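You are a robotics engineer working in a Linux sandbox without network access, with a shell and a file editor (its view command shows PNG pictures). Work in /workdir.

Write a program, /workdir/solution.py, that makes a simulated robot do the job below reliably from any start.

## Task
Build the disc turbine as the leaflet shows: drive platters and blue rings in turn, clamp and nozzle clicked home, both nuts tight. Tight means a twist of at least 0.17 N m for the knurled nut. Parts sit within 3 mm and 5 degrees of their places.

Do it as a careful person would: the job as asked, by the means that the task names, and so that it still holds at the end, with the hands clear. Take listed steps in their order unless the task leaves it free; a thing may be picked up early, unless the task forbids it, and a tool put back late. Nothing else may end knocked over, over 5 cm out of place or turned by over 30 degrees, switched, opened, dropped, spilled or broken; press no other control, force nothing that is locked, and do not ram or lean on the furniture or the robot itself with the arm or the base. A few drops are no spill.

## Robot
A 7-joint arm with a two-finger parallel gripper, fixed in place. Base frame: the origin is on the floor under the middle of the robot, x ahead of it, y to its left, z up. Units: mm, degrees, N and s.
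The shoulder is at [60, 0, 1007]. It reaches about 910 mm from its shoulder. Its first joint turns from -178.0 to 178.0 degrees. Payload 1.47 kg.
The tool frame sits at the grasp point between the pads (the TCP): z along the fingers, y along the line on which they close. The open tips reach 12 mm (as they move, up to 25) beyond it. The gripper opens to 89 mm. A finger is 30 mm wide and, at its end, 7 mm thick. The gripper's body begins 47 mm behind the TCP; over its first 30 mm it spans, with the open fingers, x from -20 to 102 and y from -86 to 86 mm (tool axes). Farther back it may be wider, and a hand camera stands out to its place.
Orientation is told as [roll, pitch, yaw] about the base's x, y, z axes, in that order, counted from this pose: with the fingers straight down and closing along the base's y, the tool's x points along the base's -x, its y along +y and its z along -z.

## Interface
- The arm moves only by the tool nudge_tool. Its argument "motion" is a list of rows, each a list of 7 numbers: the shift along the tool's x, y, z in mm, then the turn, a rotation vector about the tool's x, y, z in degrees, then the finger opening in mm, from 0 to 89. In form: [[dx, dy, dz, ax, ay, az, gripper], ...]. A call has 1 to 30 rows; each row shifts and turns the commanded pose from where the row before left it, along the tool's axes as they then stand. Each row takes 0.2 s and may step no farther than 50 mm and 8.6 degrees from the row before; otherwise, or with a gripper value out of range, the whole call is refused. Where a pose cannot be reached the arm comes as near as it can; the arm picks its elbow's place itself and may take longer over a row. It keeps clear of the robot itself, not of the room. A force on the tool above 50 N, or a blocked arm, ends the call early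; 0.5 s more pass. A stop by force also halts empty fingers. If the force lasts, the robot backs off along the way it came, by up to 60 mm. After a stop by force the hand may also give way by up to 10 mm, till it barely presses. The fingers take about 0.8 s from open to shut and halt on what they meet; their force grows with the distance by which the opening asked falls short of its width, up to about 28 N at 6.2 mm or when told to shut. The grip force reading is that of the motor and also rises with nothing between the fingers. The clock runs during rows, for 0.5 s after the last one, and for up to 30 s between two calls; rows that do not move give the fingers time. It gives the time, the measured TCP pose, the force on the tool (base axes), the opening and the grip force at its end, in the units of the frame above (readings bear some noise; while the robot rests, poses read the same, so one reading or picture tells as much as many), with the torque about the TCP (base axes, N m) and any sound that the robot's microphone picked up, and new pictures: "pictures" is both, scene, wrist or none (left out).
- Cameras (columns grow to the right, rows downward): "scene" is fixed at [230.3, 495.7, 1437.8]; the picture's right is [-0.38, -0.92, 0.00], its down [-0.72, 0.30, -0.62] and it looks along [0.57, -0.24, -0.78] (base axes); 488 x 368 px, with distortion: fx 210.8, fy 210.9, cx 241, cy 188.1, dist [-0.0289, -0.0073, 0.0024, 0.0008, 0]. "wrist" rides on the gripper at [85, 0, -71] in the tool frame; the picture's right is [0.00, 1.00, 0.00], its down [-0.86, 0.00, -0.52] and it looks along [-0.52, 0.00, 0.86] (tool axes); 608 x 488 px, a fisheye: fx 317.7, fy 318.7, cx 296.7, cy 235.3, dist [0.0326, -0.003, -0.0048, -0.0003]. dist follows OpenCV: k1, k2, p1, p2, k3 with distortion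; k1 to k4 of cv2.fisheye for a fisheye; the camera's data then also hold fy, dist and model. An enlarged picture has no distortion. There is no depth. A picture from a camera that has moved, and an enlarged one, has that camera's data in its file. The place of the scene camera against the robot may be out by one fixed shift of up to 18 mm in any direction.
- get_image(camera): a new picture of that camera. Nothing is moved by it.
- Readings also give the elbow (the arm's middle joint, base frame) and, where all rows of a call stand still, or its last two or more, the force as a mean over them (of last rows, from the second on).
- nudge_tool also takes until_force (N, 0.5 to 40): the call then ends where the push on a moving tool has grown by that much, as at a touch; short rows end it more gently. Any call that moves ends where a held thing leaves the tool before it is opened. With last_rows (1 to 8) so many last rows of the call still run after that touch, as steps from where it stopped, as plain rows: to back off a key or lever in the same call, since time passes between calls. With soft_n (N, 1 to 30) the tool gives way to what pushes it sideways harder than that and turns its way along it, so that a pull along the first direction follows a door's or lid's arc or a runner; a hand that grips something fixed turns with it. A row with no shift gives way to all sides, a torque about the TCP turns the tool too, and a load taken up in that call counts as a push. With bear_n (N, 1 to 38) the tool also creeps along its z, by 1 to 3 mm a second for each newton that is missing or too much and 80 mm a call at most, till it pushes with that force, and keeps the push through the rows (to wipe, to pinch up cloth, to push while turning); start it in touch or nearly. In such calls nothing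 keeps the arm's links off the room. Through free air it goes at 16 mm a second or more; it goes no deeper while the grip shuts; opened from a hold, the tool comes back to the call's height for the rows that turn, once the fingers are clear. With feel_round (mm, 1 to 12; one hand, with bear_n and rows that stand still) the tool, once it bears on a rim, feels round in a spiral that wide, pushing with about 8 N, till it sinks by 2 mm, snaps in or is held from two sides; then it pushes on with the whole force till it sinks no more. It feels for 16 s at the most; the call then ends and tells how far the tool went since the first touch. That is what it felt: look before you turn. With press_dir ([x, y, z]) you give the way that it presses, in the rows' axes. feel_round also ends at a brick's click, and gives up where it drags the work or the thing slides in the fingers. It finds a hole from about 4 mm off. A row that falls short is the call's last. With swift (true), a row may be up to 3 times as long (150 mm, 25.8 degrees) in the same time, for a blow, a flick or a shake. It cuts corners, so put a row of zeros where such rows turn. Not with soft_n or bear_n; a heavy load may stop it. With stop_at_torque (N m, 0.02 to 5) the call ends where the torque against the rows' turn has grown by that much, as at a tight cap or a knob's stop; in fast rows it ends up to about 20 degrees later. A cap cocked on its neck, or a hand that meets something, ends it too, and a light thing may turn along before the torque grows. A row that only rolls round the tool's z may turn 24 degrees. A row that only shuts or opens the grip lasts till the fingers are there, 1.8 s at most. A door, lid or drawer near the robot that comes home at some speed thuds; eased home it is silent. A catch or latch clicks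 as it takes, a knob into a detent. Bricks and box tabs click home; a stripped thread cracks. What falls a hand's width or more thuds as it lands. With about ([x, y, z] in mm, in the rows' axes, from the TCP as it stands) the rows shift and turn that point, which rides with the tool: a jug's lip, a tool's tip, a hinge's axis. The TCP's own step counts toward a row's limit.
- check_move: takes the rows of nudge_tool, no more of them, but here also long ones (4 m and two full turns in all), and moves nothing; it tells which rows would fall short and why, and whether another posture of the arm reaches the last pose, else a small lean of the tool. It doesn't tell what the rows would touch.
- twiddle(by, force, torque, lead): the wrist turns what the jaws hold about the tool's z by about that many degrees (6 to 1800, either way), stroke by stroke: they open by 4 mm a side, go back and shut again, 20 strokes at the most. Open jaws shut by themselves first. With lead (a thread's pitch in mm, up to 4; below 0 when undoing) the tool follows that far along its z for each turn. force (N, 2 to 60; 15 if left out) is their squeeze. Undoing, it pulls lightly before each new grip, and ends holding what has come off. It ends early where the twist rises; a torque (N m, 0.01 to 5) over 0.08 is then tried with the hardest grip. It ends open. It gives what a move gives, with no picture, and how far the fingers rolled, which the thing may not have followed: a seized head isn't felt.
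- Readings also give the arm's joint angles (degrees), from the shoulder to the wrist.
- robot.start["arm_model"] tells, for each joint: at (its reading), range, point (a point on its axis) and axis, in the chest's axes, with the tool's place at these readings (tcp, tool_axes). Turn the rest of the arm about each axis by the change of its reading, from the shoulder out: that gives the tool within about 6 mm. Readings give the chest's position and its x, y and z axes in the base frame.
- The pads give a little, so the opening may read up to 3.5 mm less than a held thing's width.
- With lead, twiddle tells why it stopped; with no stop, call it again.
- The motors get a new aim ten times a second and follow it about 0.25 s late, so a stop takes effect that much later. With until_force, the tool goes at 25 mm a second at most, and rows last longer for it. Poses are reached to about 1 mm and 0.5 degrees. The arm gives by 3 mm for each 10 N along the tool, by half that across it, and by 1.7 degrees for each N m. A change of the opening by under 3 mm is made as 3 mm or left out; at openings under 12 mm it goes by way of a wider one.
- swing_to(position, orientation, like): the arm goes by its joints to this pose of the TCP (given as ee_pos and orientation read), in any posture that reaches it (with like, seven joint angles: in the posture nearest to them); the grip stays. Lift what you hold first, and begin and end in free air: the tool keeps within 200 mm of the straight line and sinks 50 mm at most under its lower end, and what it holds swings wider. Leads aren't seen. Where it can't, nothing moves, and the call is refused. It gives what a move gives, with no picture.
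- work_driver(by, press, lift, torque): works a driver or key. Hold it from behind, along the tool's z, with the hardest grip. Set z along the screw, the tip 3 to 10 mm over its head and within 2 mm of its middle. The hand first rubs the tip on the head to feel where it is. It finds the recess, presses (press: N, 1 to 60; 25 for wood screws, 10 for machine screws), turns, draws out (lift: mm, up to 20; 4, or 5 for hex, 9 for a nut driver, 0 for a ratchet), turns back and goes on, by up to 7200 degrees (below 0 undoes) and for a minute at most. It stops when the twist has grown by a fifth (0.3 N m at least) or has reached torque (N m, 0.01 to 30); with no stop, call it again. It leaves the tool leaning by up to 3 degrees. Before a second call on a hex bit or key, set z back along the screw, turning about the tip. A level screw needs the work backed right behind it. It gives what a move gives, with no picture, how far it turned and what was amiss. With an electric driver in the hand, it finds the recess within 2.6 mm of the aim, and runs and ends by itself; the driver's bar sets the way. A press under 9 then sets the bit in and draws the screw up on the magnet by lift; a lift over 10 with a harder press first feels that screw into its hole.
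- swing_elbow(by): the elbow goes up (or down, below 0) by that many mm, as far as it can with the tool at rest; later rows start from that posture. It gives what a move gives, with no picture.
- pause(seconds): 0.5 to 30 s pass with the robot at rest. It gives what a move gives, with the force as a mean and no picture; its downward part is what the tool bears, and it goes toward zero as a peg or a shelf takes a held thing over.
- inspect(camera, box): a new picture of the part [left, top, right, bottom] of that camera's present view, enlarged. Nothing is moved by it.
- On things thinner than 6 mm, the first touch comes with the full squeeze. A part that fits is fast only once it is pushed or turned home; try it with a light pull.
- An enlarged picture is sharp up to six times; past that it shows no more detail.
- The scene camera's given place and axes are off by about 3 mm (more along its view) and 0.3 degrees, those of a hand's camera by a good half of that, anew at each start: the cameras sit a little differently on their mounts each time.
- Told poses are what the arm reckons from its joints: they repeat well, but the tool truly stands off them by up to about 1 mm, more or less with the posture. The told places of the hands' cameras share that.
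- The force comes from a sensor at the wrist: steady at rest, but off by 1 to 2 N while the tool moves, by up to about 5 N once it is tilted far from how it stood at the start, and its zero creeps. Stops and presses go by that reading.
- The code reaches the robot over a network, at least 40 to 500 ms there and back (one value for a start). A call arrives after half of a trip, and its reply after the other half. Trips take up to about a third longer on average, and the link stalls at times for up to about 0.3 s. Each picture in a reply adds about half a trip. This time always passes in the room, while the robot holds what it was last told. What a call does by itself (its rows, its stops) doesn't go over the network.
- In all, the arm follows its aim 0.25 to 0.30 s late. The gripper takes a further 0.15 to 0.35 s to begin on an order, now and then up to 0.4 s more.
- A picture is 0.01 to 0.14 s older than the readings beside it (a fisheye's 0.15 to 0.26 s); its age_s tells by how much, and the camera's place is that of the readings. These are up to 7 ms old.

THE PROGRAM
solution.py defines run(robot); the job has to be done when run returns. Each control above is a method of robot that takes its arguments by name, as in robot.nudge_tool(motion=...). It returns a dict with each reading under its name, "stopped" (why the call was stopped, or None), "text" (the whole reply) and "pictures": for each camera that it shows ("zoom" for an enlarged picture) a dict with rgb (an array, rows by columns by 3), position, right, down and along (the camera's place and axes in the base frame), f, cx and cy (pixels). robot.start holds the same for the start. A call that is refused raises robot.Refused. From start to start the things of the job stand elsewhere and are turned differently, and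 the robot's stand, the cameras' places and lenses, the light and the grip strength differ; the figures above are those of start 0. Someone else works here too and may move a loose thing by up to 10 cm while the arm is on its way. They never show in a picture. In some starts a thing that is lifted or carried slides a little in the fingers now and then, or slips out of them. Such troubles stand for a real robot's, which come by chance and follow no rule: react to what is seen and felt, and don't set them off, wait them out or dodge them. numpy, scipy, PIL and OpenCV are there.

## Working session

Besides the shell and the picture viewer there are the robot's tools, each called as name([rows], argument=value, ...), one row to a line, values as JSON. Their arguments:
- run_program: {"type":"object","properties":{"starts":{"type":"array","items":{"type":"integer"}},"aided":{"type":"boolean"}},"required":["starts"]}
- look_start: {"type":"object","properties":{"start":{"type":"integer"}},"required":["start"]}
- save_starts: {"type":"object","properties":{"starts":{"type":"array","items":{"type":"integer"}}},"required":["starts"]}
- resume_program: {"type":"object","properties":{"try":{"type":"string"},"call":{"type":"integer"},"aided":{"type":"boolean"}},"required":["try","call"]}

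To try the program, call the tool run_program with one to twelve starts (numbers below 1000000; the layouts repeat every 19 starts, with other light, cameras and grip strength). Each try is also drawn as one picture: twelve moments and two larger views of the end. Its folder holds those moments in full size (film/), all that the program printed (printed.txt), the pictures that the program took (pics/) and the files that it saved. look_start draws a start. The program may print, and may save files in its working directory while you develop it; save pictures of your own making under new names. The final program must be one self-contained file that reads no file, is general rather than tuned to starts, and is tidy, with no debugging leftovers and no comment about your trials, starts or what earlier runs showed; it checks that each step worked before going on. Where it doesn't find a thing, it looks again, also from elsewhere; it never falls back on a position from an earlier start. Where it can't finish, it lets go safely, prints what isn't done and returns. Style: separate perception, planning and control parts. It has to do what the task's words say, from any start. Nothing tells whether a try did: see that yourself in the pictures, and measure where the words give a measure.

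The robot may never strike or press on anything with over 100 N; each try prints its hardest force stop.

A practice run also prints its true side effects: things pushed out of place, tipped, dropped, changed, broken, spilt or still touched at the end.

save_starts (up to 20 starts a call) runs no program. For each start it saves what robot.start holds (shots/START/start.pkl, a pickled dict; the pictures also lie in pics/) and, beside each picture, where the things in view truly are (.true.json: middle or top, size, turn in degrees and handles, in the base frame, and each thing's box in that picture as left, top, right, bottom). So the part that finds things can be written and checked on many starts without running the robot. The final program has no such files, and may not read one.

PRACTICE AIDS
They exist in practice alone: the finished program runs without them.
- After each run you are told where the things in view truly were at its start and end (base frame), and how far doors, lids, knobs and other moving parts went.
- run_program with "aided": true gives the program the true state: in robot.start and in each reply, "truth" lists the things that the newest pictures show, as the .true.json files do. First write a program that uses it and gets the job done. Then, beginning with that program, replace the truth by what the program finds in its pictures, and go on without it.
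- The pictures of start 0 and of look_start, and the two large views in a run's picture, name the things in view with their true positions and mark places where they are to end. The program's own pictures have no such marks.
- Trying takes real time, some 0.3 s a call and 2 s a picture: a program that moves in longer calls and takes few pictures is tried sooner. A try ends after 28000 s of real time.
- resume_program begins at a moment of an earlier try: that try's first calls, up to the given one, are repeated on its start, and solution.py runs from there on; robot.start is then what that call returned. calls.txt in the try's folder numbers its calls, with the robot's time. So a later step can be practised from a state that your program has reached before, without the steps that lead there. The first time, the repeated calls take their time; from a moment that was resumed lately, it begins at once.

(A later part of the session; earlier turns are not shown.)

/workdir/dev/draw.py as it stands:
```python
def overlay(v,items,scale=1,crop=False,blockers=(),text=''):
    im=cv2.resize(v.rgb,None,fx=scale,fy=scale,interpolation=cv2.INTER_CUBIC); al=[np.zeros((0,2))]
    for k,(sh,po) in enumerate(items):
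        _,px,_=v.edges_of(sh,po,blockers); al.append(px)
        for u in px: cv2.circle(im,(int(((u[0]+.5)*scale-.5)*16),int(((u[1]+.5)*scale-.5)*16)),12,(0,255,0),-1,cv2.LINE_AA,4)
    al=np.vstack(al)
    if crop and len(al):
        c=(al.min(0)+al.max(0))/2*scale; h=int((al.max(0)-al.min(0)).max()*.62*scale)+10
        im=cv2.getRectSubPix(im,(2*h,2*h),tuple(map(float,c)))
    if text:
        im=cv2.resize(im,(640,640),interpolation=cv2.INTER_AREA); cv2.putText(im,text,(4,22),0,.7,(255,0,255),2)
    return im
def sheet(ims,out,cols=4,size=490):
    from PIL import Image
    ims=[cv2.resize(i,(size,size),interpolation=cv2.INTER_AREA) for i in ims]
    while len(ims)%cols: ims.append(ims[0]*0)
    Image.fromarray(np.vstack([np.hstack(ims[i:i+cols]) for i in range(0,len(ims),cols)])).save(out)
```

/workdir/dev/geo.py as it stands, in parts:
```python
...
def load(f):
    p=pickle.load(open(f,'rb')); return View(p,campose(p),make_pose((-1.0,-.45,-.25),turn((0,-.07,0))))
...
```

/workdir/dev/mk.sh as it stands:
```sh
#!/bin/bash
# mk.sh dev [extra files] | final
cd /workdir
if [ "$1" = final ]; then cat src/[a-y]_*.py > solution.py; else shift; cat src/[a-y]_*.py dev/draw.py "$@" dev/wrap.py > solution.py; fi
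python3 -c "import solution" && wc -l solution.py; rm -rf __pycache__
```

```bash
cd /workdir; cat dev/tstray.py dev/e8.py dev/wrap.py dev/log.sh; nproc; free -g
```

```text
exec(open('/workdir/dev/lib.py').read())
K={k.name:k for k in KINDS}; ims=[]
for a in sys.argv[1:]:
    d,_,ns=a.partition(':'); S=pickle.load(open(f'/workdir/runs/{d}/strays.pkl','rb'))
    for n in (map(int,ns.split(',')) if ns else range(len(S))):
        s=S[n]; t0=time.time(); k=K[s['kind']]
        V=[View(cv2.imdecode(rgb,1),f,c,None,cam,[(hand_shape(89),tool)]) for rgb,f,c,cam,tool in s['views']]
        known=[Thing(K[a],b,c) for a,b,c in s['known']]
        r=find_stray(V,k,s['point'],s['span'],s['heights'],known)
        tr={(*t['centre'],t.get('tilt')) for t in s['truth'] if t['name'].endswith(k.name) and np.hypot(*(np.array(t['centre'][:2])-s['point'][:2]))<s['span']*1.5 and not any(q.kind is k and np.linalg.norm(carry(q.pose,(0,0,k.shape.height/2))-t['centre'])<2.5 for q in known)}
        print(d,n,k.name,s['point'].round(),f'{r.score:.2f}',carry(r.pose,(0,0,k.shape.height/2)).round(1),round(tilt_of(r.pose)),'truth',tr,f'{time.time()-t0:.0f}s',flush=True)
        ims+=[overlay(v,[(k.shape,r.pose)],2,bool(os.environ.get('CROP')),blockers_near(s['point'],known),f'{n} {k.name} {r.score:.2f}') for v in V]
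sheet(ims,'/tmp/a.png',min(len(ims),int(os.environ.get('C',4))),int(os.environ.get('S',380)))


_full = run
def run(robot):
    global ARCS, ATTEMPTS
    import os
    s = int(os.getcwd().split('start')[-1]); rng = np.random.default_rng(s)
    if s >= 100: return _full(robot)
    ARCS, ATTEMPTS = ARCS[:2], 8
    b = Builder(robot); a = b.arm
    names = [['hub', 'platter 1', 'ring 1', 'platter 2', 'ring 2', 'clamp'], ['casing', 'nozzle', 'cover', 'nut 1', 'nut 2']][s % 2]
    b.scout.survey()
    state = {'n': None}
    follow = a.follow
    def dropping(poses, openings=None, **o):
        if state['n'] is not None and b.held and len(poses) > 3:
            state['n'] -= 1
            if state['n'] < 0:
                state['n'] = None
                k = int(rng.integers(3, min(len(poses), 12 if o else 25)))
                follow(poses[:k + 2], ([a.opening] * (k - 1) + [opening_for(b.held.kind)] * 3)[:len(poses)], **o)
                a.call(robot.pause, seconds=2); b.eyes.whole()
                print(f'drop: at {a.pose[:3,3].round()}')
                return 'dropped for the test'
        return follow(poses, openings, **o)
    a.follow = dropping
    screw = b.screw_down
    def torque_test():
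        global TIGHT_TWIST
        for TIGHT_TWIST in (0.28, 0.4, 0.6):
            print('torque:', TIGHT_TWIST); screw(); b.eyes.measure(b.layout.base, b.layout.things()[1:], 3)
    for st in [q for q in b.steps if q.name in names]:
        state['n'] = int(rng.choice([0, 1, 1, 2]))
        b.screw_down = torque_test if st.name == 'nut 2' and s % 4 == 1 else (lambda: None)
        if st.kind is NUT: b.check = lambda step, tolerance: b.layout.add_fitted(b.sight_on_seat(step))
        try: b.complete(st)
        except Defeat as e:
            print('defeat:', e)
            if st.kind in (HUB, CASING): break
            b.withdraw()



# ---------------- development wrapper ----------------
import pickle as _pk, time as _tm, re as _re, traceback as _tb
np.set_printoptions(precision=2, suppress=True, linewidth=200)
_LOG, _IMS = [], []
_STD = ('time_s','ee_pos','orientation','wrist_force','ft_torque','width','grip_force','joint angles','elbow','chest','joints allow')
_TR = {}
def _truth(r):
    out = []
    for t in r.get('truth') or []:
        if 'centre' not in t: continue
        p = np.array([*t['centre'], t.get('tilt', 0)], float); old = _TR.setdefault(t['name'], [])
        if not any(np.linalg.norm(q - p) < 1.5 for q in old):
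            old.append(p)
            if len(_LOG) > 24: out.append(f"{t['name']} {p.astype(int).tolist()} y{t.get('yaw')}")
    if out: print('       truth', '; '.join(out))
class _Proxy:
    def __init__(s, r): s._r = r; s.start = r.start; s.Refused = r.Refused; _LOG.append(('start', {}, s._slim(r.start)))
    def _slim(s, r):
        r = dict(r); r['pictures'] = {k: {**p, 'rgb': cv2.imencode('.png', p['rgb'])[1]} for k, p in (r.get('pictures') or {}).items()}
        return r
    def __getattr__(s, name):
        f = getattr(s._r, name)
        def call(**kw):
            _t = _tm.time(); r = f(**kw); _t = _tm.time() - _t; _LOG.append((name, kw, s._slim(r)))
            a = {k: (len(v) if k == 'motion' else np.round(v, 2).tolist() if not isinstance(v, str) else v) for k, v in kw.items()}
            extra = ' | '.join(l for l in r['text'].splitlines() if l.strip() and not l.startswith(_STD))
            if name in ('inspect', 'get_image'): print(f'#{len(_LOG)-1} r{_t:.0f} {name}'); _truth(r)
            elif 'ee_pos' not in r: print(f'#{len(_LOG)-1} {name} {a} {extra}')
            else: print(f"#{len(_LOG)-1} r{_t:.0f} {name} {a} t={r.get('time_s')} p={r['ee_pos']} o={r['orientation']} F={r['wrist_force']} T={r['ft_torque']} w={r['width']} g={r['grip_force']} J={np.rint(r['joint angles']).astype(int).tolist()} {extra}")
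            return r
        return call
def _spy(name):
    f = getattr(Matcher, name)
    def g(self, guesses, *a, **k):
        pose, score = f(self, guesses, *a, **k)
        if len(self.views) == 1 and self.views[0].fisheye is None:
            nm = next((q.name for q in KINDS if q.shape is self.shape), '?')
            d = self.change_between(guesses[len(guesses)//2], pose)
            print(f'     fit {nm} score {score:.2f} at {pose[:3,3]} yaw {yaw_of(pose):.1f} tilt {tilt_of(pose):.1f} change {d}')
            _IMS.append(cv2.resize(overlay(self.views[0], [(self.shape, pose)], 2, False, self.blockers, f'#{len(_LOG)-1} {nm} {score:.2f}'), (400, 400), interpolation=cv2.INTER_AREA))
        return pose, score
    setattr(Matcher, name, g)
_spy('best_fit')
_cal = calibrate_camera
def calibrate_camera(*a):
    e, b = _cal(*a); print('     mount', e[:3,3], turn_vector(e[:3,:3]), 'base', b.pose[:3,3], round(yaw_of(b.pose), 2), round(b.score, 2)); return e, b
def _after(obj, name, show):
    f = getattr(obj, name)
    def g(self, *a, **k):
        t = _tm.time(); r = f(self, *a, **k); show(self, a, r, _tm.time() - t); return r
    setattr(obj, name, g)
_complete = Builder.complete
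def _c(self, step): print('==', step.name); return _complete(self, step)
Builder.complete = _c
_after(Arm, 'lower', lambda s, a, r, t: print('   lower', (s.pose[:3,3] - a[0][:3,3]).round(1)))
_after(Builder, 'sight_on_seat', lambda s, a, r, t: print('   error', r.pose[:3,3] - s.layout.seat_of(a[0])[:3,3], round(tilt_of(r.pose), 1)))
_after(Scout, 'take_stock', lambda s, a, r, t: print('   stock', ' '.join(f'{q.kind.name[:3]}{q.pose[:2,3].round().astype(int).tolist()}{q.score:.2f}' for q in s.layout.things())))
_after(Planner, 'grasps', lambda s, a, r, t: print(f'   grasps {len(r)} cost {r[0].cost:.1f} lean {lean_of(r[0].tool):.0f} side {s.space.side_of(r[0].tool):.0f} {t:.1f}s'))
_after(Planner, 'dragging', lambda s, a, r, t: print('drag:', r[0][:3,3].round(), r[1].round()))
_stray, _STRAYS = find_stray, []
def find_stray(views, kind, point, span, heights, known):
    t = _tm.time(); r = _stray(views, kind, point, span, heights, known)
    print(f'   stray {kind.name} near {point.round()} score {r.score:.2f} mid {carry(r.pose, (0,0,kind.shape.height/2))} tilt {tilt_of(r.pose):.0f} {_tm.time()-t:.0f}s')
    _STRAYS.append(dict(call=len(_LOG)-1, views=[(cv2.imencode('.png', v.rgb)[1], v.focal, v.centre, v.camera, v.blockers[0][1]) for v in views], kind=kind.name, point=point, span=span, heights=heights, known=[(q.kind.name, q.pose, q.score) for q in known], truth=[t for e in _LOG[-4:] for t in e[2].get('truth') or []]))
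    for v in views: _IMS.append(cv2.resize(overlay(v, [(kind.shape, r.pose)], 2, False, blockers_near(point, known), f'#{len(_LOG)-1} stray {kind.name} {r.score:.2f}'), (400, 400), interpolation=cv2.INTER_AREA))
    return r
_run = run
def run(robot):
    t0 = _tm.time()
    try: _run(_Proxy(robot))
    except Exception: print(_tb.format_exc())
    finally:
        _pk.dump(_LOG, open('log.pkl', 'wb')); _pk.dump(_STRAYS, open('strays.pkl', 'wb'))
        for i in range(0, len(_IMS), 20): sheet(_IMS[i:i+20], f'fits{i//20}.jpg', 5, 400)
        print(" "*1990, "real", round(_tm.time()-t0), "calls", len(_LOG))
#!/bin/bash
# log.sh run step end-pattern first-line
sed -n "/== $2/,/$3/p" /workdir/runs/$1/printed.txt | sed -e 's/mean force: \[[^]]*\]//; s/; the commanded pose.*//; s/the force on the tool changed by as much as was asked/FORCE/; s/nudge_tool//; s/ J=\[[^]]*\]//; s/ t=[0-9.]*//; s/ r[0-9]* / /' -e "s/'motion': //; s/'until_force'/uf/; s/, /,/g; s/ g=[0-9.]*//; s/  */ /g" | grep -v 'inspect$\|get_image$' | cut -c1-${W:-190} | tail -n +${4:-1}
2
               total        used        free      shared  buff/cache   available
Mem:               3           0           3           0           0           3
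Swap:              0           0           0
```

```bash
cd /workdir; cat src/d_view.py; grep -n "stray\|drop:\|drag:\|defeat\|^==\|torque:" runs/017_start45/printed.txt | cut -c1-170 | head -90
```

```text
# ======================================================================================
# Perception
# ======================================================================================

DIRECTIONS = 12


def told_camera(picture):
    axes = np.column_stack([picture["right"], picture["down"], picture["along"]])
    return make_pose(picture["position"], Rotation.from_matrix(axes).as_matrix())


class View:
    """One wrist picture, the pose of its camera and the shapes known to stand in its way."""

    def __init__(self, rgb, focal, centre, fisheye, camera, blockers):
        self.rgb, self.focal, self.centre, self.fisheye = rgb, focal, centre, fisheye
        self.camera, self.blockers = camera, list(blockers)
        tone = cv2.GaussianBlur(rgb.astype(np.float32), (0, 0), 0.8)
        self.slope_x = cv2.Sobel(tone, cv2.CV_32F, 1, 0, scale=0.125)
        self.slope_y = cv2.Sobel(tone, cv2.CV_32F, 0, 1, scale=0.125)
        self.grain = float(np.median(np.linalg.norm(self.slope_x[::2, ::2], axis=2))) + 0.3

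    @classmethod
    def of(cls, picture, mount_error, blockers):
        return cls(np.asarray(picture["rgb"], np.uint8),
                   np.array([picture["f"], picture.get("fy", picture["f"])], float),
                   np.array([picture["cx"], picture["cy"]], float),
                   np.array(picture["dist"], float) if picture.get("model") == "fisheye" else None,
                   told_camera(picture) @ mount_error, blockers)

    def reduced(self, point, pixels_per_mm):
        """The same view with at most the given resolution at a point."""
        factor = pixels_per_mm / self.pixels_per_mm(point)
        if factor > 0.85:
            return self
        rgb = cv2.resize(self.rgb, None, fx=factor, fy=factor, interpolation=cv2.INTER_AREA)
        return View(rgb, self.focal * factor, (self.centre + 0.5) * factor - 0.5, self.fisheye,
                    self.camera, self.blockers)

    def corrected(self, mount_error):
        return View(self.rgb, self.focal, self.centre, self.fisheye, self.camera @ mount_error, self.blockers)

    @property
    def eye(self):
        return self.camera[:3, 3]

    def bend(self, angle):
        """Distance from the picture's centre, in focal lengths, of a ray at this angle (radians)."""
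        if self.fisheye is None:
            return np.tan(np.minimum(angle, 1.5))
        return angle * np.polyval([*self.fisheye[::-1], 1.0], np.minimum(angle, 1.3) ** 2)

    def project(self, points):
        local = carry(inverse(self.camera), points)
        off_axis = np.hypot(local[..., 0], local[..., 1]) + 1e-9
        spread = self.bend(np.arctan2(off_axis, local[..., 2])) / off_axis
        return self.centre + self.focal * local[..., :2] * spread[..., None]

    def rays(self, pixels):
        flat = (pixels - self.centre) / self.focal
        angles = np.linspace(0, 1.4, 300)
        angle = np.interp(np.linalg.norm(flat, axis=1), self.bend(angles), angles)
        return np.c_[unit(flat) * np.sin(angle)[:, None], np.cos(angle)] @ self.camera[:3, :3].T

    def shows(self, pixels, margin=4):
        rows, columns = self.rgb.shape[:2]
        inside = ((pixels >= margin) & (pixels <= (columns - 1 - margin, rows - 1 - margin))).all(-1)
        if self.fisheye is not None:
            inside &= np.linalg.norm((pixels - self.centre) / self.focal, axis=-1) < 1.05
        return inside

    def unblocked(self, points, blockers=()):
        seen = np.ones(len(points), bool)
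        for shape, pose in (*self.blockers, *blockers):
            back = inverse(pose)
            seen &= ~shape.hides(carry(back, points), carry(back, self.eye))
        return seen

    @cached_property
    def open_area(self):
        """1 for each pixel that looks past the hand, else 0."""
        rows, columns = self.rgb.shape[:2]
        grid = np.stack(np.meshgrid(np.arange(2, columns, 4), np.arange(2, rows, 4)), -1)
        pixels = grid.reshape(-1, 2)
        free = self.shows(pixels, 1) & self.unblocked(self.eye + 400 * self.rays(pixels))
        free = cv2.erode(free.reshape(grid.shape[:2]).astype(np.float32), np.ones((3, 3)))
        return cv2.resize(free, (columns, rows))

    def pixels_per_mm(self, point):
        step = self.project(point + np.vstack([np.zeros(3), self.camera[:3, 0]]))
        return float(np.linalg.norm(step[1] - step[0]))

    def edges_of(self, shape, pose, blockers=()):
        """The edge points of a shape that this picture shows, their pixels and the edges' normals."""
        points, tangents = shape.visible_edges(carry(inverse(pose), self.eye))
        points, tangents = carry(pose, points), tangents @ pose[:3, :3].T
        pixels = self.project(points)
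        run = self.project(points + 0.1 * tangents) - pixels
        keep = self.shows(pixels) & self.unblocked(points, blockers)
        keep &= np.linalg.norm(run, axis=1) > 0.025 * self.pixels_per_mm(pose[:3, 3])
        return points[keep], pixels[keep], unit(np.c_[-run[:, 1], run[:, 0]])[keep]

    def contrast(self, pixels, normals):
        """Colour change across and along edges, at a grid of pixels with one row for each normal."""
        grid = pixels.astype(np.float32)
        slope_x = cv2.remap(self.slope_x, grid, None, cv2.INTER_LINEAR)
        slope_y = cv2.remap(self.slope_y, grid, None, cv2.INTER_LINEAR)
        nx, ny = (normals[:, k, None, None].astype(np.float32) for k in (0, 1))
        across, along = slope_x * nx + slope_y * ny, slope_y * nx - slope_x * ny
        return (np.sqrt(np.einsum("ijk,ijk->ij", across, across)),
                np.sqrt(np.einsum("ijk,ijk->ij", along, along)))

    def edge_strength(self, pixels, normals):
        """From 0 to 1: how plainly an edge with the given normal runs through each pixel."""
        across, along = self.contrast(pixels, normals)
        return across ** 2 / (across ** 2 + (3.0 * along) ** 2 + (2.5 * self.grain) ** 2)

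    def edge_maps(self, known):
        """The strength of the edges that the known shapes do not explain, in one map for each direction."""
        sightings = [self.edges_of(shape, pose, known) for shape, pose in known]
        maps = []
        for nx, ny, _ in map(heading, np.arange(DIRECTIONS) * 180 / DIRECTIONS):
            across = np.linalg.norm(self.slope_x * nx + self.slope_y * ny, axis=2)
            along = np.linalg.norm(self.slope_y * nx - self.slope_x * ny, axis=2)
            strength = across ** 2 / (across ** 2 + (2.5 * along) ** 2 + (2.5 * self.grain) ** 2)
            explained = np.zeros(strength.shape, np.uint8)
            for _, pixels, normals in sightings:
                columns, rows = np.rint(pixels[np.abs(normals @ (nx, ny)) > 0.85]).astype(int).T
                explained[rows, columns] = 1
            maps.append(np.float32(strength * (1 - 0.75 * cv2.dilate(explained, np.ones((3, 3))))))
        return maps

    def response(self, edge_maps, shape, pose, pivot, pixels):
        """How well the edges of a shape would fit if its pivot lay on each of the pixels."""
        points, tangents = shape.visible_edges(carry(inverse(pose), self.eye))
        ends = self.project(carry(pose, np.stack([points, points + 0.1 * tangents])[:, ::1 + len(points) // 140]))
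        run = ends[1] - ends[0]
        directions = np.rint(np.arctan2(run[:, 0], -run[:, 1]) / np.pi * DIRECTIONS).astype(int) % DIRECTIONS
        corner, size = pixels.min(0), np.ptp(pixels, axis=0) + 1
        middles = np.rint(ends[0] - self.project(pivot)) + corner + (size - 1) / 2
        total = sum(cv2.getRectSubPix(edge_maps[direction], size.tolist(), middle.tolist())
                    for direction, middle in zip(directions, middles))
        return total[pixels[:, 1] - corner[1], pixels[:, 0] - corner[0]] / len(middles)

    def nearest_edges(self, pixels, normals, reach):
        """Distance along each normal to the likeliest edge within reach, and a weight for it."""
        steps = np.linspace(-reach, reach, 2 * int(np.ceil(reach / 0.5)) + 1)
        grid = pixels[:, None] + steps[None, :, None] * normals[:, None]
        across = cv2.blur(self.contrast(grid, normals)[0], (3, 1))
        strength = self.edge_strength(grid, normals)[:, 1:-1]
        before, here, after = across[:, :-2], across[:, 1:-1], across[:, 2:]
        merit = ((here >= before) & (here > after)) * strength * np.sqrt(here)
        best = np.arange(len(pixels)), (merit * np.exp(-1.5 * (steps[1:-1] / reach) ** 2)).argmax(1)
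        bend = np.minimum(before[best] - 2 * here[best] + after[best], -1e-9)
        fraction = np.clip(0.5 * (before[best] - after[best]) / bend, -0.5, 0.5)
        return steps[1:-1][best[1]] + fraction * (steps[1] - steps[0]), strength[best] * (merit[best] > 0)


41:== casing
65:   stray casing near [509. 239. 874.] score 0.38 mid [513.4  223.69 779.35] tilt 14 109s
82:drop: at [510. 224. 873.]
92:   stray casing near [511. 223. 869.] score 0.33 mid [509.65 224.09 778.87] tilt 14 69s
121:== nozzle
140:drop: at [460. 285. 880.]
150:   stray nozzle near [461. 285. 860.] score 0.18 mid [476.48 252.07 795.43] tilt 124 46s
177:   stray nozzle near [478. 268. 745.] score 0.50 mid [480.44 267.74 746.62] tilt 90 41s
198:   stray nozzle near [481. 268. 747.] score 0.21 mid [480.42 244.09 803.26] tilt 122 37s
225:   stray nozzle near [478. 268. 745.] score 0.31 mid [480.02 267.54 747.4 ] tilt 93 17s
231:   stray nozzle near [452. 290. 762.] score 0.16 mid [471.06 271.34 756.99] tilt 132 35s
237:   stray nozzle near [434. 314. 785.] score 0.24 mid [443.18 293.18 818.83] tilt 28 17s
243:   stray nozzle near [797.  64. 756.] score 0.00 mid [797.2   64.23 771.89] tilt 0 16s
250:   stray nozzle near [-240.  644.  745.] score 0.19 mid [-242.02  648.14  750.69] tilt 99 43s
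257:   stray nozzle near [665. -73. 756.] score 0.00 mid [665.15 -73.07 771.89] tilt 0 64s
284:   stray nozzle near [799.  58. 756.] score 0.00 mid [798.97  58.37 771.89] tilt 0 50s
290:   stray nozzle near [178. 790. 745.] score 0.19 mid [157.52 799.76 755.92] tilt 146 60s
296:   stray nozzle near [160. 812. 745.] score 0.21 mid [147.72 816.15 771.13] tilt 114 46s
304:   stray nozzle near [ 864. -200.  785.] score 0.21 mid [ 884.7  -180.43  766.3 ] tilt 107 33s
310:   stray nozzle near [ 848. -184.  785.] score 0.23 mid [ 869.87 -167.19  770.65] tilt 106 28s
316:   stray nozzle near [640. 240. 785.] score 0.19 mid [619.23 225.43 819.22] tilt 72 26s
317:defeat: the nozzle was not found
319:== cover
336:drop: at [464. 347. 880.]
350:   stray cover near [464. 347. 800.] score 0.57 mid [475.96 334.53 822.09] tilt 18 45s
378:== nut 1
395:drop: at [510. 324. 880.]
409:   stray nut near [511. 325. 806.] score 0.33 mid [492.76 296.25 828.06] tilt 58 17s
436:   stray nut near [476. 270. 745.] score 0.32 mid [483.48 256.65 776.82] tilt 60 10s
442:   stray nut near [474. 318. 785.] score 0.45 mid [465.81 327.75 814.67] tilt 51 10s
448:   stray nut near [454. 290. 745.] score 0.31 mid [453.03 268.82 829.66] tilt 55 10s
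454:   stray nut near [434. 314. 785.] score 0.20 mid [445.22 292.85 786.87] tilt 104 10s
460:   stray nut near [ 779. -205.  756.] score 0.30 mid [ 782.13 -207.41  748.12] tilt 4 8s
466:   stray nut near [ 845. -271.  756.] score 0.28 mid [ 850.23 -274.03  748.63] tilt 8 8s
472:   stray nut near [792.  60. 756.] score 0.30 mid [787.2   50.26 750.82] tilt 91 7s
498:   stray nut near [458. 328. 785.] score 0.48 mid [465.68 327.8  815.02] tilt 52 9s
535:   stray nut near [511. 324. 806.] score 0.40 mid [511.43 323.93 806.05] tilt 0 14s
562:   stray nut near [514. 332. 785.] score 0.51 mid [511.55 324.37 806.33] tilt 0 8s
572:   stray nut near [511. 324. 806.] score 0.44 mid [511.63 324.11 806.15] tilt 0 15s
598:   stray nut near [514. 332. 785.] score 0.50 mid [511.45 324.25 806.68] tilt 0 8s
608:   stray nut near [511. 324. 806.] score 0.42 mid [511.4  324.   806.16] tilt 0 15s
634:   stray nut near [514. 332. 785.] score 0.47 mid [511.4  324.16 806.29] tilt 0 8s
644:   stray nut near [511. 324. 806.] score 0.44 mid [511.54 324.28 806.38] tilt 0 17s
670:   stray nut near [514. 332. 785.] score 0.48 mid [511.41 324.28 806.14] tilt 0 10s
680:   stray nut near [511. 324. 806.] score 0.42 mid [511.88 324.21 805.94] tilt 0 17s
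706:   stray nut near [514. 332. 785.] score 0.50 mid [511.43 324.2  806.78] tilt 0 10s
711:defeat: the nut 1 could not be fitted
713:== nut 2
729:drop: at [441. 364. 880.]
739:   stray nut near [441. 365. 860.] score 0.28 mid [408.15 335.37 792.76] tilt 78 17s
765:   stray nut near [545. 348. 756.] score 0.52 mid [544.35 347.4  755.63] tilt 0 10s
799:   stray nut near [418. 371. 806.] score 0.47 mid [417.58 371.13 805.99] tilt 0 18s
809:   stray nut near [418. 371. 806.] score 0.45 mid [417.56 371.16 806.15] tilt 0 17s
836:   stray nut near [424. 370. 785.] score 0.51 mid [417.76 370.95 806.53] tilt 0 10s
846:   stray nut near [418. 371. 806.] score 0.44 mid [417.66 371.08 806.5 ] tilt 0 16s
872:   stray nut near [424. 370. 785.] score 0.52 mid [417.74 371.09 806.6 ] tilt 0 10s
882:   stray nut near [418. 371. 806.] score 0.45 mid [417.78 371.06 806.22] tilt 0 17s
908:   stray nut near [424. 370. 785.] score 0.49 mid [417.59 370.98 806.42] tilt 0 10s
918:   stray nut near [418. 371. 806.] score 0.47 mid [417.5  371.16 806.56] tilt 0 17s
928:   stray nut near [418. 371. 806.] score 0.44 mid [417.7  370.98 805.97] tilt 0 17s
955:   stray nut near [424. 370. 785.] score 0.51 mid [417.63 371.   806.28] tilt 0 10s
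960:defeat: the nut 2 could not be fitted
```

```bash
cd /workdir; sed -n '177,198p;350,378p;498,536p;562,573p' runs/017_start45/printed.txt | sed -e 's/mean force: \[[^]]*\]//; s/; the commanded pose.*//; s/the force on the tool changed by as much as was asked/FORCE/; s/nudge_tool//; s/ J=\[[^]]*\]//; s/ t=[0-9.]*//; s/ r[0-9]* / /' -e "s/'motion': //; s/'until_force'/uf/; s/, /,/g; s/ g=[0-9.]*//; s/  */ /g" | grep -v 'inspect$\|get_image$' | cut -c1-180
```

```text
 stray nozzle near [478. 268. 745.] score 0.50 mid [480.44 267.74 746.62] tilt 90 41s
 grasps 760 cost 213.3 lean 60 side 50 5.6s
#128 {30} p=[493.4,266.4,883.4] o=[0.1,-0.3,-33.6] F=[0.1,-0.1,0.1] T=[0.0,0.02,0.01] w=20.0 
#129 {15} p=[493.9,266.3,881.9] o=[-14.5,59.1,-30.3] F=[0.0,-0.2,0.3] T=[0.04,-0.06,0.06] w=20.0 
 fit nozzle score 0.54 at [465.3 272.78 746.73] yaw 72.7 tilt 90.5 change [-0.16 0.14 -0.02 0.53 0.41 -0.06]
 grasps 760 cost 207.1 lean 60 side 50 2.4s
#131 {5} p=[493.9,266.2,881.8] o=[-14.6,59.1,-30.4] F=[-0.1,-0.2,0.3] T=[0.04,-0.07,0.06] w=26.0 
#132 {22,uf: 6.0} p=[494.5,266.0,790.9] o=[-14.6,59.1,-30.4] F=[-0.1,-0.2,0.4] T=[0.03,-0.08,0.06] w=26.0 
 lower [-0.4 -0.2 22.5]
 fit nozzle score 0.57 at [465.22 272.83 746.73] yaw 71.9 tilt 90.0 change [-0.08 0.06 0.13 -0.1 -0.46 0.01]
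#134 {8,uf: 6.0} p=[494.2,266.0,783.1] o=[-14.5,58.7,-30.3] F=[-0.6,-0.9,2.2] T=[0.06,-0.02,0.07] w=26.0 stopped in row 6: FORCE
 lower [-0.4 -0.3 14.4]
nozzle: the fingers met something
#135 {8} p=[494.0,266.5,879.9] o=[-14.5,58.6,-30.4] F=[-0.2,-0.2,0.2] T=[0.04,-0.06,0.06] w=26.0 
#136 {16} p=[481.1,268.5,899.5] o=[0.0,-0.1,-32.6] F=[0.0,0.0,0.1] T=[0.01,0.01,0.0] w=88.8 
#138 {30} p=[481.3,268.5,899.6] o=[0.0,-0.2,100.2] F=[0.1,-0.1,0.1] T=[0.01,0.02,0.0] w=88.8 
#139 {3} p=[481.2,268.6,899.7] o=[0.0,-0.2,97.4] F=[-0.1,0.0,0.0] T=[0.0,-0.01,0.0] w=88.8 
 stray nozzle near [481. 268. 747.] score 0.21 mid [480.42 244.09 803.26] tilt 122 37s
 stray cover near [464. 347. 800.] score 0.57 mid [475.96 334.53 822.09] tilt 18 45s
 grasps 798 cost 10.6 lean 13 side 42 0.9s
#268 {9} p=[471.0,331.0,879.9] o=[8.9,-9.9,-4.7] F=[-0.2,-0.2,0.2] T=[0.01,0.0,-0.01] w=41.6 
 fit cover score 0.75 at [479.32 336.1 811.82] yaw 148.6 tilt 17.9 change [ 0.31 0.12 0.2 -0.04 -0.11 -0.02]
#270 {5,uf: 6.0} p=[471.1,331.2,872.6] o=[8.9,-9.8,-4.7] F=[-0.1,-0.2,0.3] T=[0.02,0.0,0.0] w=41.6 
 lower [-0.2 -0.1 26.9]
 fit cover score 0.79 at [479.2 335.93 811.69] yaw 148.6 tilt 17.9 change [-0.12 -0.17 -0.13 -0.02 -0.01 0.01]
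#272 {9,uf: 6.0} p=[471.2,330.7,845.7] o=[8.9,-9.9,-4.7] F=[-0.3,-0.3,0.3] T=[0.04,-0.01,0.0] w=41.6 
 lower [ 0.1 -0.5 0.1]
#273 {1} p=[471.2,330.8,845.9] o=[8.9,-9.8,-4.7] F=[-0.3,-0.3,0.5] T=[0.05,0.01,0.0] w=29.7 
#274 {7} p=[471.1,331.3,880.5] o=[8.9,-9.9,-4.7] F=[-0.1,-0.3,-0.5] T=[0.02,0.0,0.01] w=29.7 
#275 {7} p=[466.2,347.0,880.0] o=[0.0,6.0,-0.5] F=[0.0,-0.1,-0.5] T=[0.02,0.01,0.02] w=29.7 
 truth turbine cover [464,346,856,1] y153.0
 fit cover score 0.71 at [463.87 347.03 844.38] yaw 153.2 tilt 0.5 change [0.19 0.07 0.2 0.24 0.14 0.59]
 fit base score 0.79 at [464.47 347.87 740.09] yaw 153.7 tilt 0.0 change [ 0.08 0.37 -0.05 0. 0. -0.04]
 fit base score 0.79 at [464.47 347.87 740.08] yaw 153.7 tilt 0.0 change [ 0.08 0.38 -0.05 0. 0. -0.04]
#278 {28,uf: 6.0} p=[466.6,347.9,835.4] o=[0.5,5.7,0.0] F=[0.2,0.1,0.4] T=[0.02,-0.01,0.01] w=29.7 stopped in row 27: FORCE
 lower [ 0.1 0.3 -0.4]
#279 {1} p=[466.5,347.8,835.4] o=[0.5,5.7,0.0] F=[0.1,0.0,0.2] T=[-0.01,0.02,0.02] w=41.6 
#280 {6} p=[466.5,348.4,879.6] o=[0.5,5.6,0.0] F=[0.2,-0.1,0.0] T=[0.02,0.03,0.01] w=41.6 
 truth turbine cover [465,347,811,0] y154.0
 fit cover score 0.70 at [464.87 348.29 799.64] yaw 153.6 tilt 0.1 change [ 0.37 0.41 -14.49 0.06 -0.12 -0.07]
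 error [ 0.39 0.42 -0.49] 0.1
== nut 1
 stray nut near [458. 328. 785.] score 0.48 mid [465.68 327.8 815.02] tilt 52 9s
 grasps 190 cost 23.6 lean 35 side 125 0.3s
#383 {19} p=[467.3,306.6,880.0] o=[0.2,34.6,-88.3] F=[-0.8,-0.5,0.4] T=[0.03,-0.09,-0.04] w=35.6 
 fit nut score 0.54 at [465.88 335.83 808.8 ] yaw 5.4 tilt 52.1 change [ 0.47 -0.26 0.22 0.06 0. 0.21]
#385 {6,uf: 6.0} p=[467.5,306.8,865.6] o=[0.4,35.0,-87.7] F=[-0.8,-0.4,0.6] T=[0.01,-0.1,-0.05] w=35.6 
 lower [ 0.7 -0.2 30.6]
 fit nut score 0.56 at [465.83 335.83 809.06] yaw 5.3 tilt 52.2 change [-0.07 -0.01 0.25 0.07 0. -0.12]
#387 {10,uf: 6.0} p=[467.3,306.5,835.0] o=[0.4,35.0,-88.2] F=[-0.7,-0.6,0.5] T=[0.04,-0.08,-0.03] w=35.6 
 lower [ 0.6 -0.4 -0.3]
#388 {1} p=[467.3,306.4,835.0] o=[0.4,35.0,-88.2] F=[-0.8,-0.7,0.5] T=[0.04,-0.08,-0.03] w=22.3 
#389 {7} p=[466.6,306.5,879.7] o=[0.4,35.0,-88.2] F=[-0.8,-0.5,-0.1] T=[0.05,-0.09,-0.05] w=22.3 
#390 {21} p=[508.6,325.3,879.8] o=[0.3,-17.4,-32.3] F=[0.0,0.2,-0.2] T=[-0.05,0.02,-0.02] w=22.3 
 truth knurled nut [511,324,861,179] y-168.0
 fit nut score 0.50 at [510.36 324.3 840.4 ] yaw 63.4 tilt 0.5 change [ 0.66 -0.02 0.05 0. -0.32 0.02]
 fit nut score 0.34 at [506.81 326.44 850.33] yaw 63.2 tilt 16.4 change [ 4.65 -0.05 -11.14 0.05 -16.22 -0.06]
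 fit base score 0.76 at [464.46 347.48 740.03] yaw 153.7 tilt 0.0 change [-0.01 -0.39 -0.1 0.01 -0. 0.03]
 fit base score 0.76 at [464.46 347.48 740.04] yaw 153.7 tilt 0.0 change [-0.02 -0.39 -0.1 0.01 -0. 0.03]
#394 {21,uf: 6.0} p=[509.7,325.5,845.2] o=[0.3,-16.9,-31.8] F=[-0.2,0.6,-0.2] T=[-0.03,0.03,-0.01] w=22.3 
 lower [ 0.1 0.3 -0.4]
#395 {1} p=[509.7,325.5,845.3] o=[0.3,-16.9,-31.8] F=[-0.1,0.2,0.3] T=[-0.04,0.01,-0.01] w=34.7 
#396 {6} p=[509.6,325.6,880.0] o=[0.3,-16.9,-31.8] F=[-0.1,0.3,0.2] T=[-0.05,-0.01,-0.02] w=34.7 
#397 {7} p=[514.7,326.7,900.1] o=[-0.1,0.0,-29.2] F=[-0.2,0.3,0.2] T=[-0.04,-0.03,0.01] w=34.7 
 truth knurled nut [511,323,816,180] y-166.0
 fit nut score 0.34 at [512.02 324.07 804.45] yaw 153.7 tilt 0.2 change [ 0.96 -0.39 -8.69 0.18 0.12 -0. ]
nut 1: it is not on its seat
#399 {5} p=[514.6,326.7,879.7] o=[-0.1,0.0,-29.2] F=[-0.1,0.1,0.2] T=[-0.02,-0.01,0.02] w=34.7 
#400 {5} p=[515.0,326.1,900.0] o=[0.1,0.0,-29.2] F=[-0.1,0.1,0.1] T=[-0.02,-0.01,0.01] w=88.8 
#402 {30} p=[515.2,326.5,899.9] o=[-0.2,-0.2,103.3] F=[-0.1,0.2,0.3] T=[-0.03,-0.02,0.0] w=88.8 
#403 {3} p=[515.0,326.6,899.8] o=[-0.2,-0.2,100.9] F=[0.1,0.3,0.1] T=[-0.04,0.01,0.01] w=88.8 
 stray nut near [511. 324. 806.] score 0.40 mid [511.43 323.93 806.05] tilt 0 14s
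#405 {30} p=[68.6,501.3,940.9] o=[0.0,8.4,-36.0] F=[0.1,0.1,0.2] T=[-0.02,0.02,0.03] w=88.8 
 stray nut near [514. 332. 785.] score 0.51 mid [511.55 324.37 806.33] tilt 0 8s
 fit nut score 0.29 at [511.03 325.14 802.67] yaw 153.7 tilt 1.2 change [ 0.04 0.92 -10.47 -1.12 0.44 0. ]
nut 1: it is not on its seat
#432 {5} p=[511.3,330.4,879.8] o=[0.2,0.2,101.5] F=[0.0,0.0,0.3] T=[0.0,0.0,0.02] w=88.8 
#433 {5} p=[513.8,326.8,899.8] o=[-0.1,-0.1,101.0] F=[0.0,0.2,0.1] T=[-0.04,0.01,0.01] w=88.8 
#435 {30} p=[513.9,326.6,899.9] o=[0.1,-0.1,-31.9] F=[-0.1,0.2,0.2] T=[-0.03,-0.01,0.01] w=88.8 
#436 {3} p=[513.9,326.9,900.1] o=[0.1,-0.1,-29.3] F=[0.0,0.1,0.3] T=[-0.01,0.0,0.0] w=88.8 
 stray nut near [511. 324. 806.] score 0.44 mid [511.63 324.11 806.15] tilt 0 15s
#438 {19} p=[-25.3,481.9,948.1] o=[-0.1,10.1,9.9] F=[0.1,0.3,0.2] T=[-0.04,0.01,0.02] w=88.8 
```

```bash
cd /workdir; for d in 017_start43 017_start45 017_start47 017_start49; do python3 - <<E
import pickle,numpy as np
S=pickle.load(open('/workdir/runs/$d/strays.pkl','rb'))
for n,s in enumerate(S):
    tr={(*t['centre'],t.get('tilt')) for t in s['truth'] if t['name'].endswith(s['kind']) and np.hypot(*(np.array(t['centre'][:2])-s['point'][:2]))<s['span']*1.6}
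    if tr and s['kind'] in('nozzle',): print('$d',n,s['kind'],s['point'].round(),s['span'],tr)
E
done; ls runs/*/strays.pkl | wc -l
```

```text
017_start43 1 nozzle [508. 293. 860.] 35.0 {(538.0, 295.0, 747.0, 90)}
017_start43 2 nozzle [538. 298. 745.] 22.0 {(538.0, 295.0, 747.0, 90)}
017_start43 3 nozzle [504. 300. 745.] 22.0 {(538.0, 295.0, 747.0, 90)}
017_start43 4 nozzle [518. 278. 745.] 22.0 {(538.0, 295.0, 747.0, 90)}
017_start43 8 nozzle [538. 298. 745.] 22.0 {(538.0, 295.0, 747.0, 90)}
017_start45 2 nozzle [461. 285. 860.] 35.0 {(480.0, 267.0, 747.0, 90)}
017_start45 3 nozzle [478. 268. 745.] 22.0 {(480.0, 267.0, 747.0, 90)}
017_start45 4 nozzle [481. 268. 747.] 35.0 {(480.0, 267.0, 747.0, 90)}
017_start45 5 nozzle [478. 268. 745.] 22.0 {(480.0, 267.0, 747.0, 90)}
017_start47 1 nozzle [319. 294. 790.] 35.0 {(323.0, 325.0, 763.0, 90)}
017_start47 2 nozzle [320. 328. 762.] 22.0 {(323.0, 325.0, 763.0, 90)}
017_start47 5 nozzle [330. 306. 745.] 22.0 {(323.0, 325.0, 763.0, 90)}
017_start49 2 nozzle [528. 330. 745.] 22.0 {(526.0, 326.0, 747.0, 90)}
017_start49 4 nozzle [508. 338. 785.] 22.0 {(526.0, 326.0, 747.0, 90)}
017_start49 9 nozzle [528. 330. 745.] 22.0 {(526.0, 326.0, 747.0, 90)}
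32
```

```bash
cd /workdir; dev/mk.sh dev >/dev/null; cat dev/lib.py dev/sub.py; python3 dev/tstray.py 017_start43:1,2 017_start45:2,4 017_start47:1,2 017_start49:2,4
```

```text
import sys,pickle,glob,time,os
for f in sorted(glob.glob('/workdir/src/[a-y]_*.py')): exec(compile(open(f).read(),f,'exec'))
from PIL import Image
def rpy(p,o): return make_pose(p,Rotation.from_euler('xyz',o,degrees=True).as_matrix()@FINGERS_DOWN)
exec(open('/workdir/dev/draw.py').read())
np.set_printoptions(precision=2, suppress=True, linewidth=200)
def load_log(d):
    L=pickle.load(open(f'/workdir/runs/{d}/log.pkl','rb')); out=[]; last=None
    for n,k,r in L:
        if 'ee_pos' in r: last=r
        for c,p in r.get('pictures',{}).items():
            if c!='scene':
                p['rgb']=cv2.imdecode(p['rgb'],1); p['tool']=(last['ee_pos'],last['orientation']); p['width']=last['width']; p['truth']=r.get('truth') or []
        out.append((n,k,r))
    return out
def view_of(p,err=np.eye(4)): return View.of(p,err,[(hand_shape(round(p.get('width',89))),rpy(*p['tool']))])
def surveys():
    for f in sorted(glob.glob('/workdir/runs/007*/survey.pkl')): yield f.split('/')[-2],pickle.load(open(f,'rb'))
    for f in sorted(glob.glob('/workdir/runs/*/log.pkl')):
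        d=f.split('/')[-2]; c=f'/workdir/runs/{d}/survey.pkl'
        if d<'009': continue
        if not os.path.exists(c):
            L=load_log(d); P=[r['pictures']['wrist'] for n,k,r in L[:21] if n=='get_image']
            pickle.dump(P if len(P)==9 and L[1][0]=='swing_to' else None,open(c,'wb'))
        P=pickle.load(open(c,'rb'))
        if P: yield d,P
def sub(f,*pairs):
    p='/workdir/src/'+f; s=open(p).read()
    for a,*m,b in pairs:
        assert a in s,(f,a)
        if m: i=s.index(a); s=s[:i]+b+s[s.index(m[0],i):]
        else: s=s.replace(a,b)
    open(p,'w').write(s)
017_start43 1 nozzle [508. 293. 860.] 0.24 [538.4 296.9 745.4] 106 truth {(538.0, 295.0, 747.0, 90)} 37s
017_start43 2 nozzle [538. 298. 745.] 0.19 [537.9 302.3 752.1] 141 truth {(538.0, 295.0, 747.0, 90)} 21s
017_start45 2 nozzle [461. 285. 860.] 0.18 [476.5 252.1 795.4] 124 truth {(480.0, 267.0, 747.0, 90)} 28s
017_start45 4 nozzle [481. 268. 747.] 0.21 [480.4 244.1 803.3] 122 truth {(480.0, 267.0, 747.0, 90)} 29s
017_start47 1 nozzle [319. 294. 790.] 0.00 [318.7 294.4 806.2] 0 truth {(323.0, 325.0, 763.0, 90)} 30s
017_start47 2 nozzle [320. 328. 762.] 0.19 [322.3 327.6 759.9] 116 truth {(323.0, 325.0, 763.0, 90)} 18s
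017_start49 2 nozzle [528. 330. 745.] 0.17 [515.6 322.9 762.4] 136 truth {(526.0, 326.0, 747.0, 90)} 18s
017_start49 4 nozzle [508. 338. 785.] 0.23 [487.2 343.2 830.1] 125 truth {(526.0, 326.0, 747.0, 90)} 18s
```

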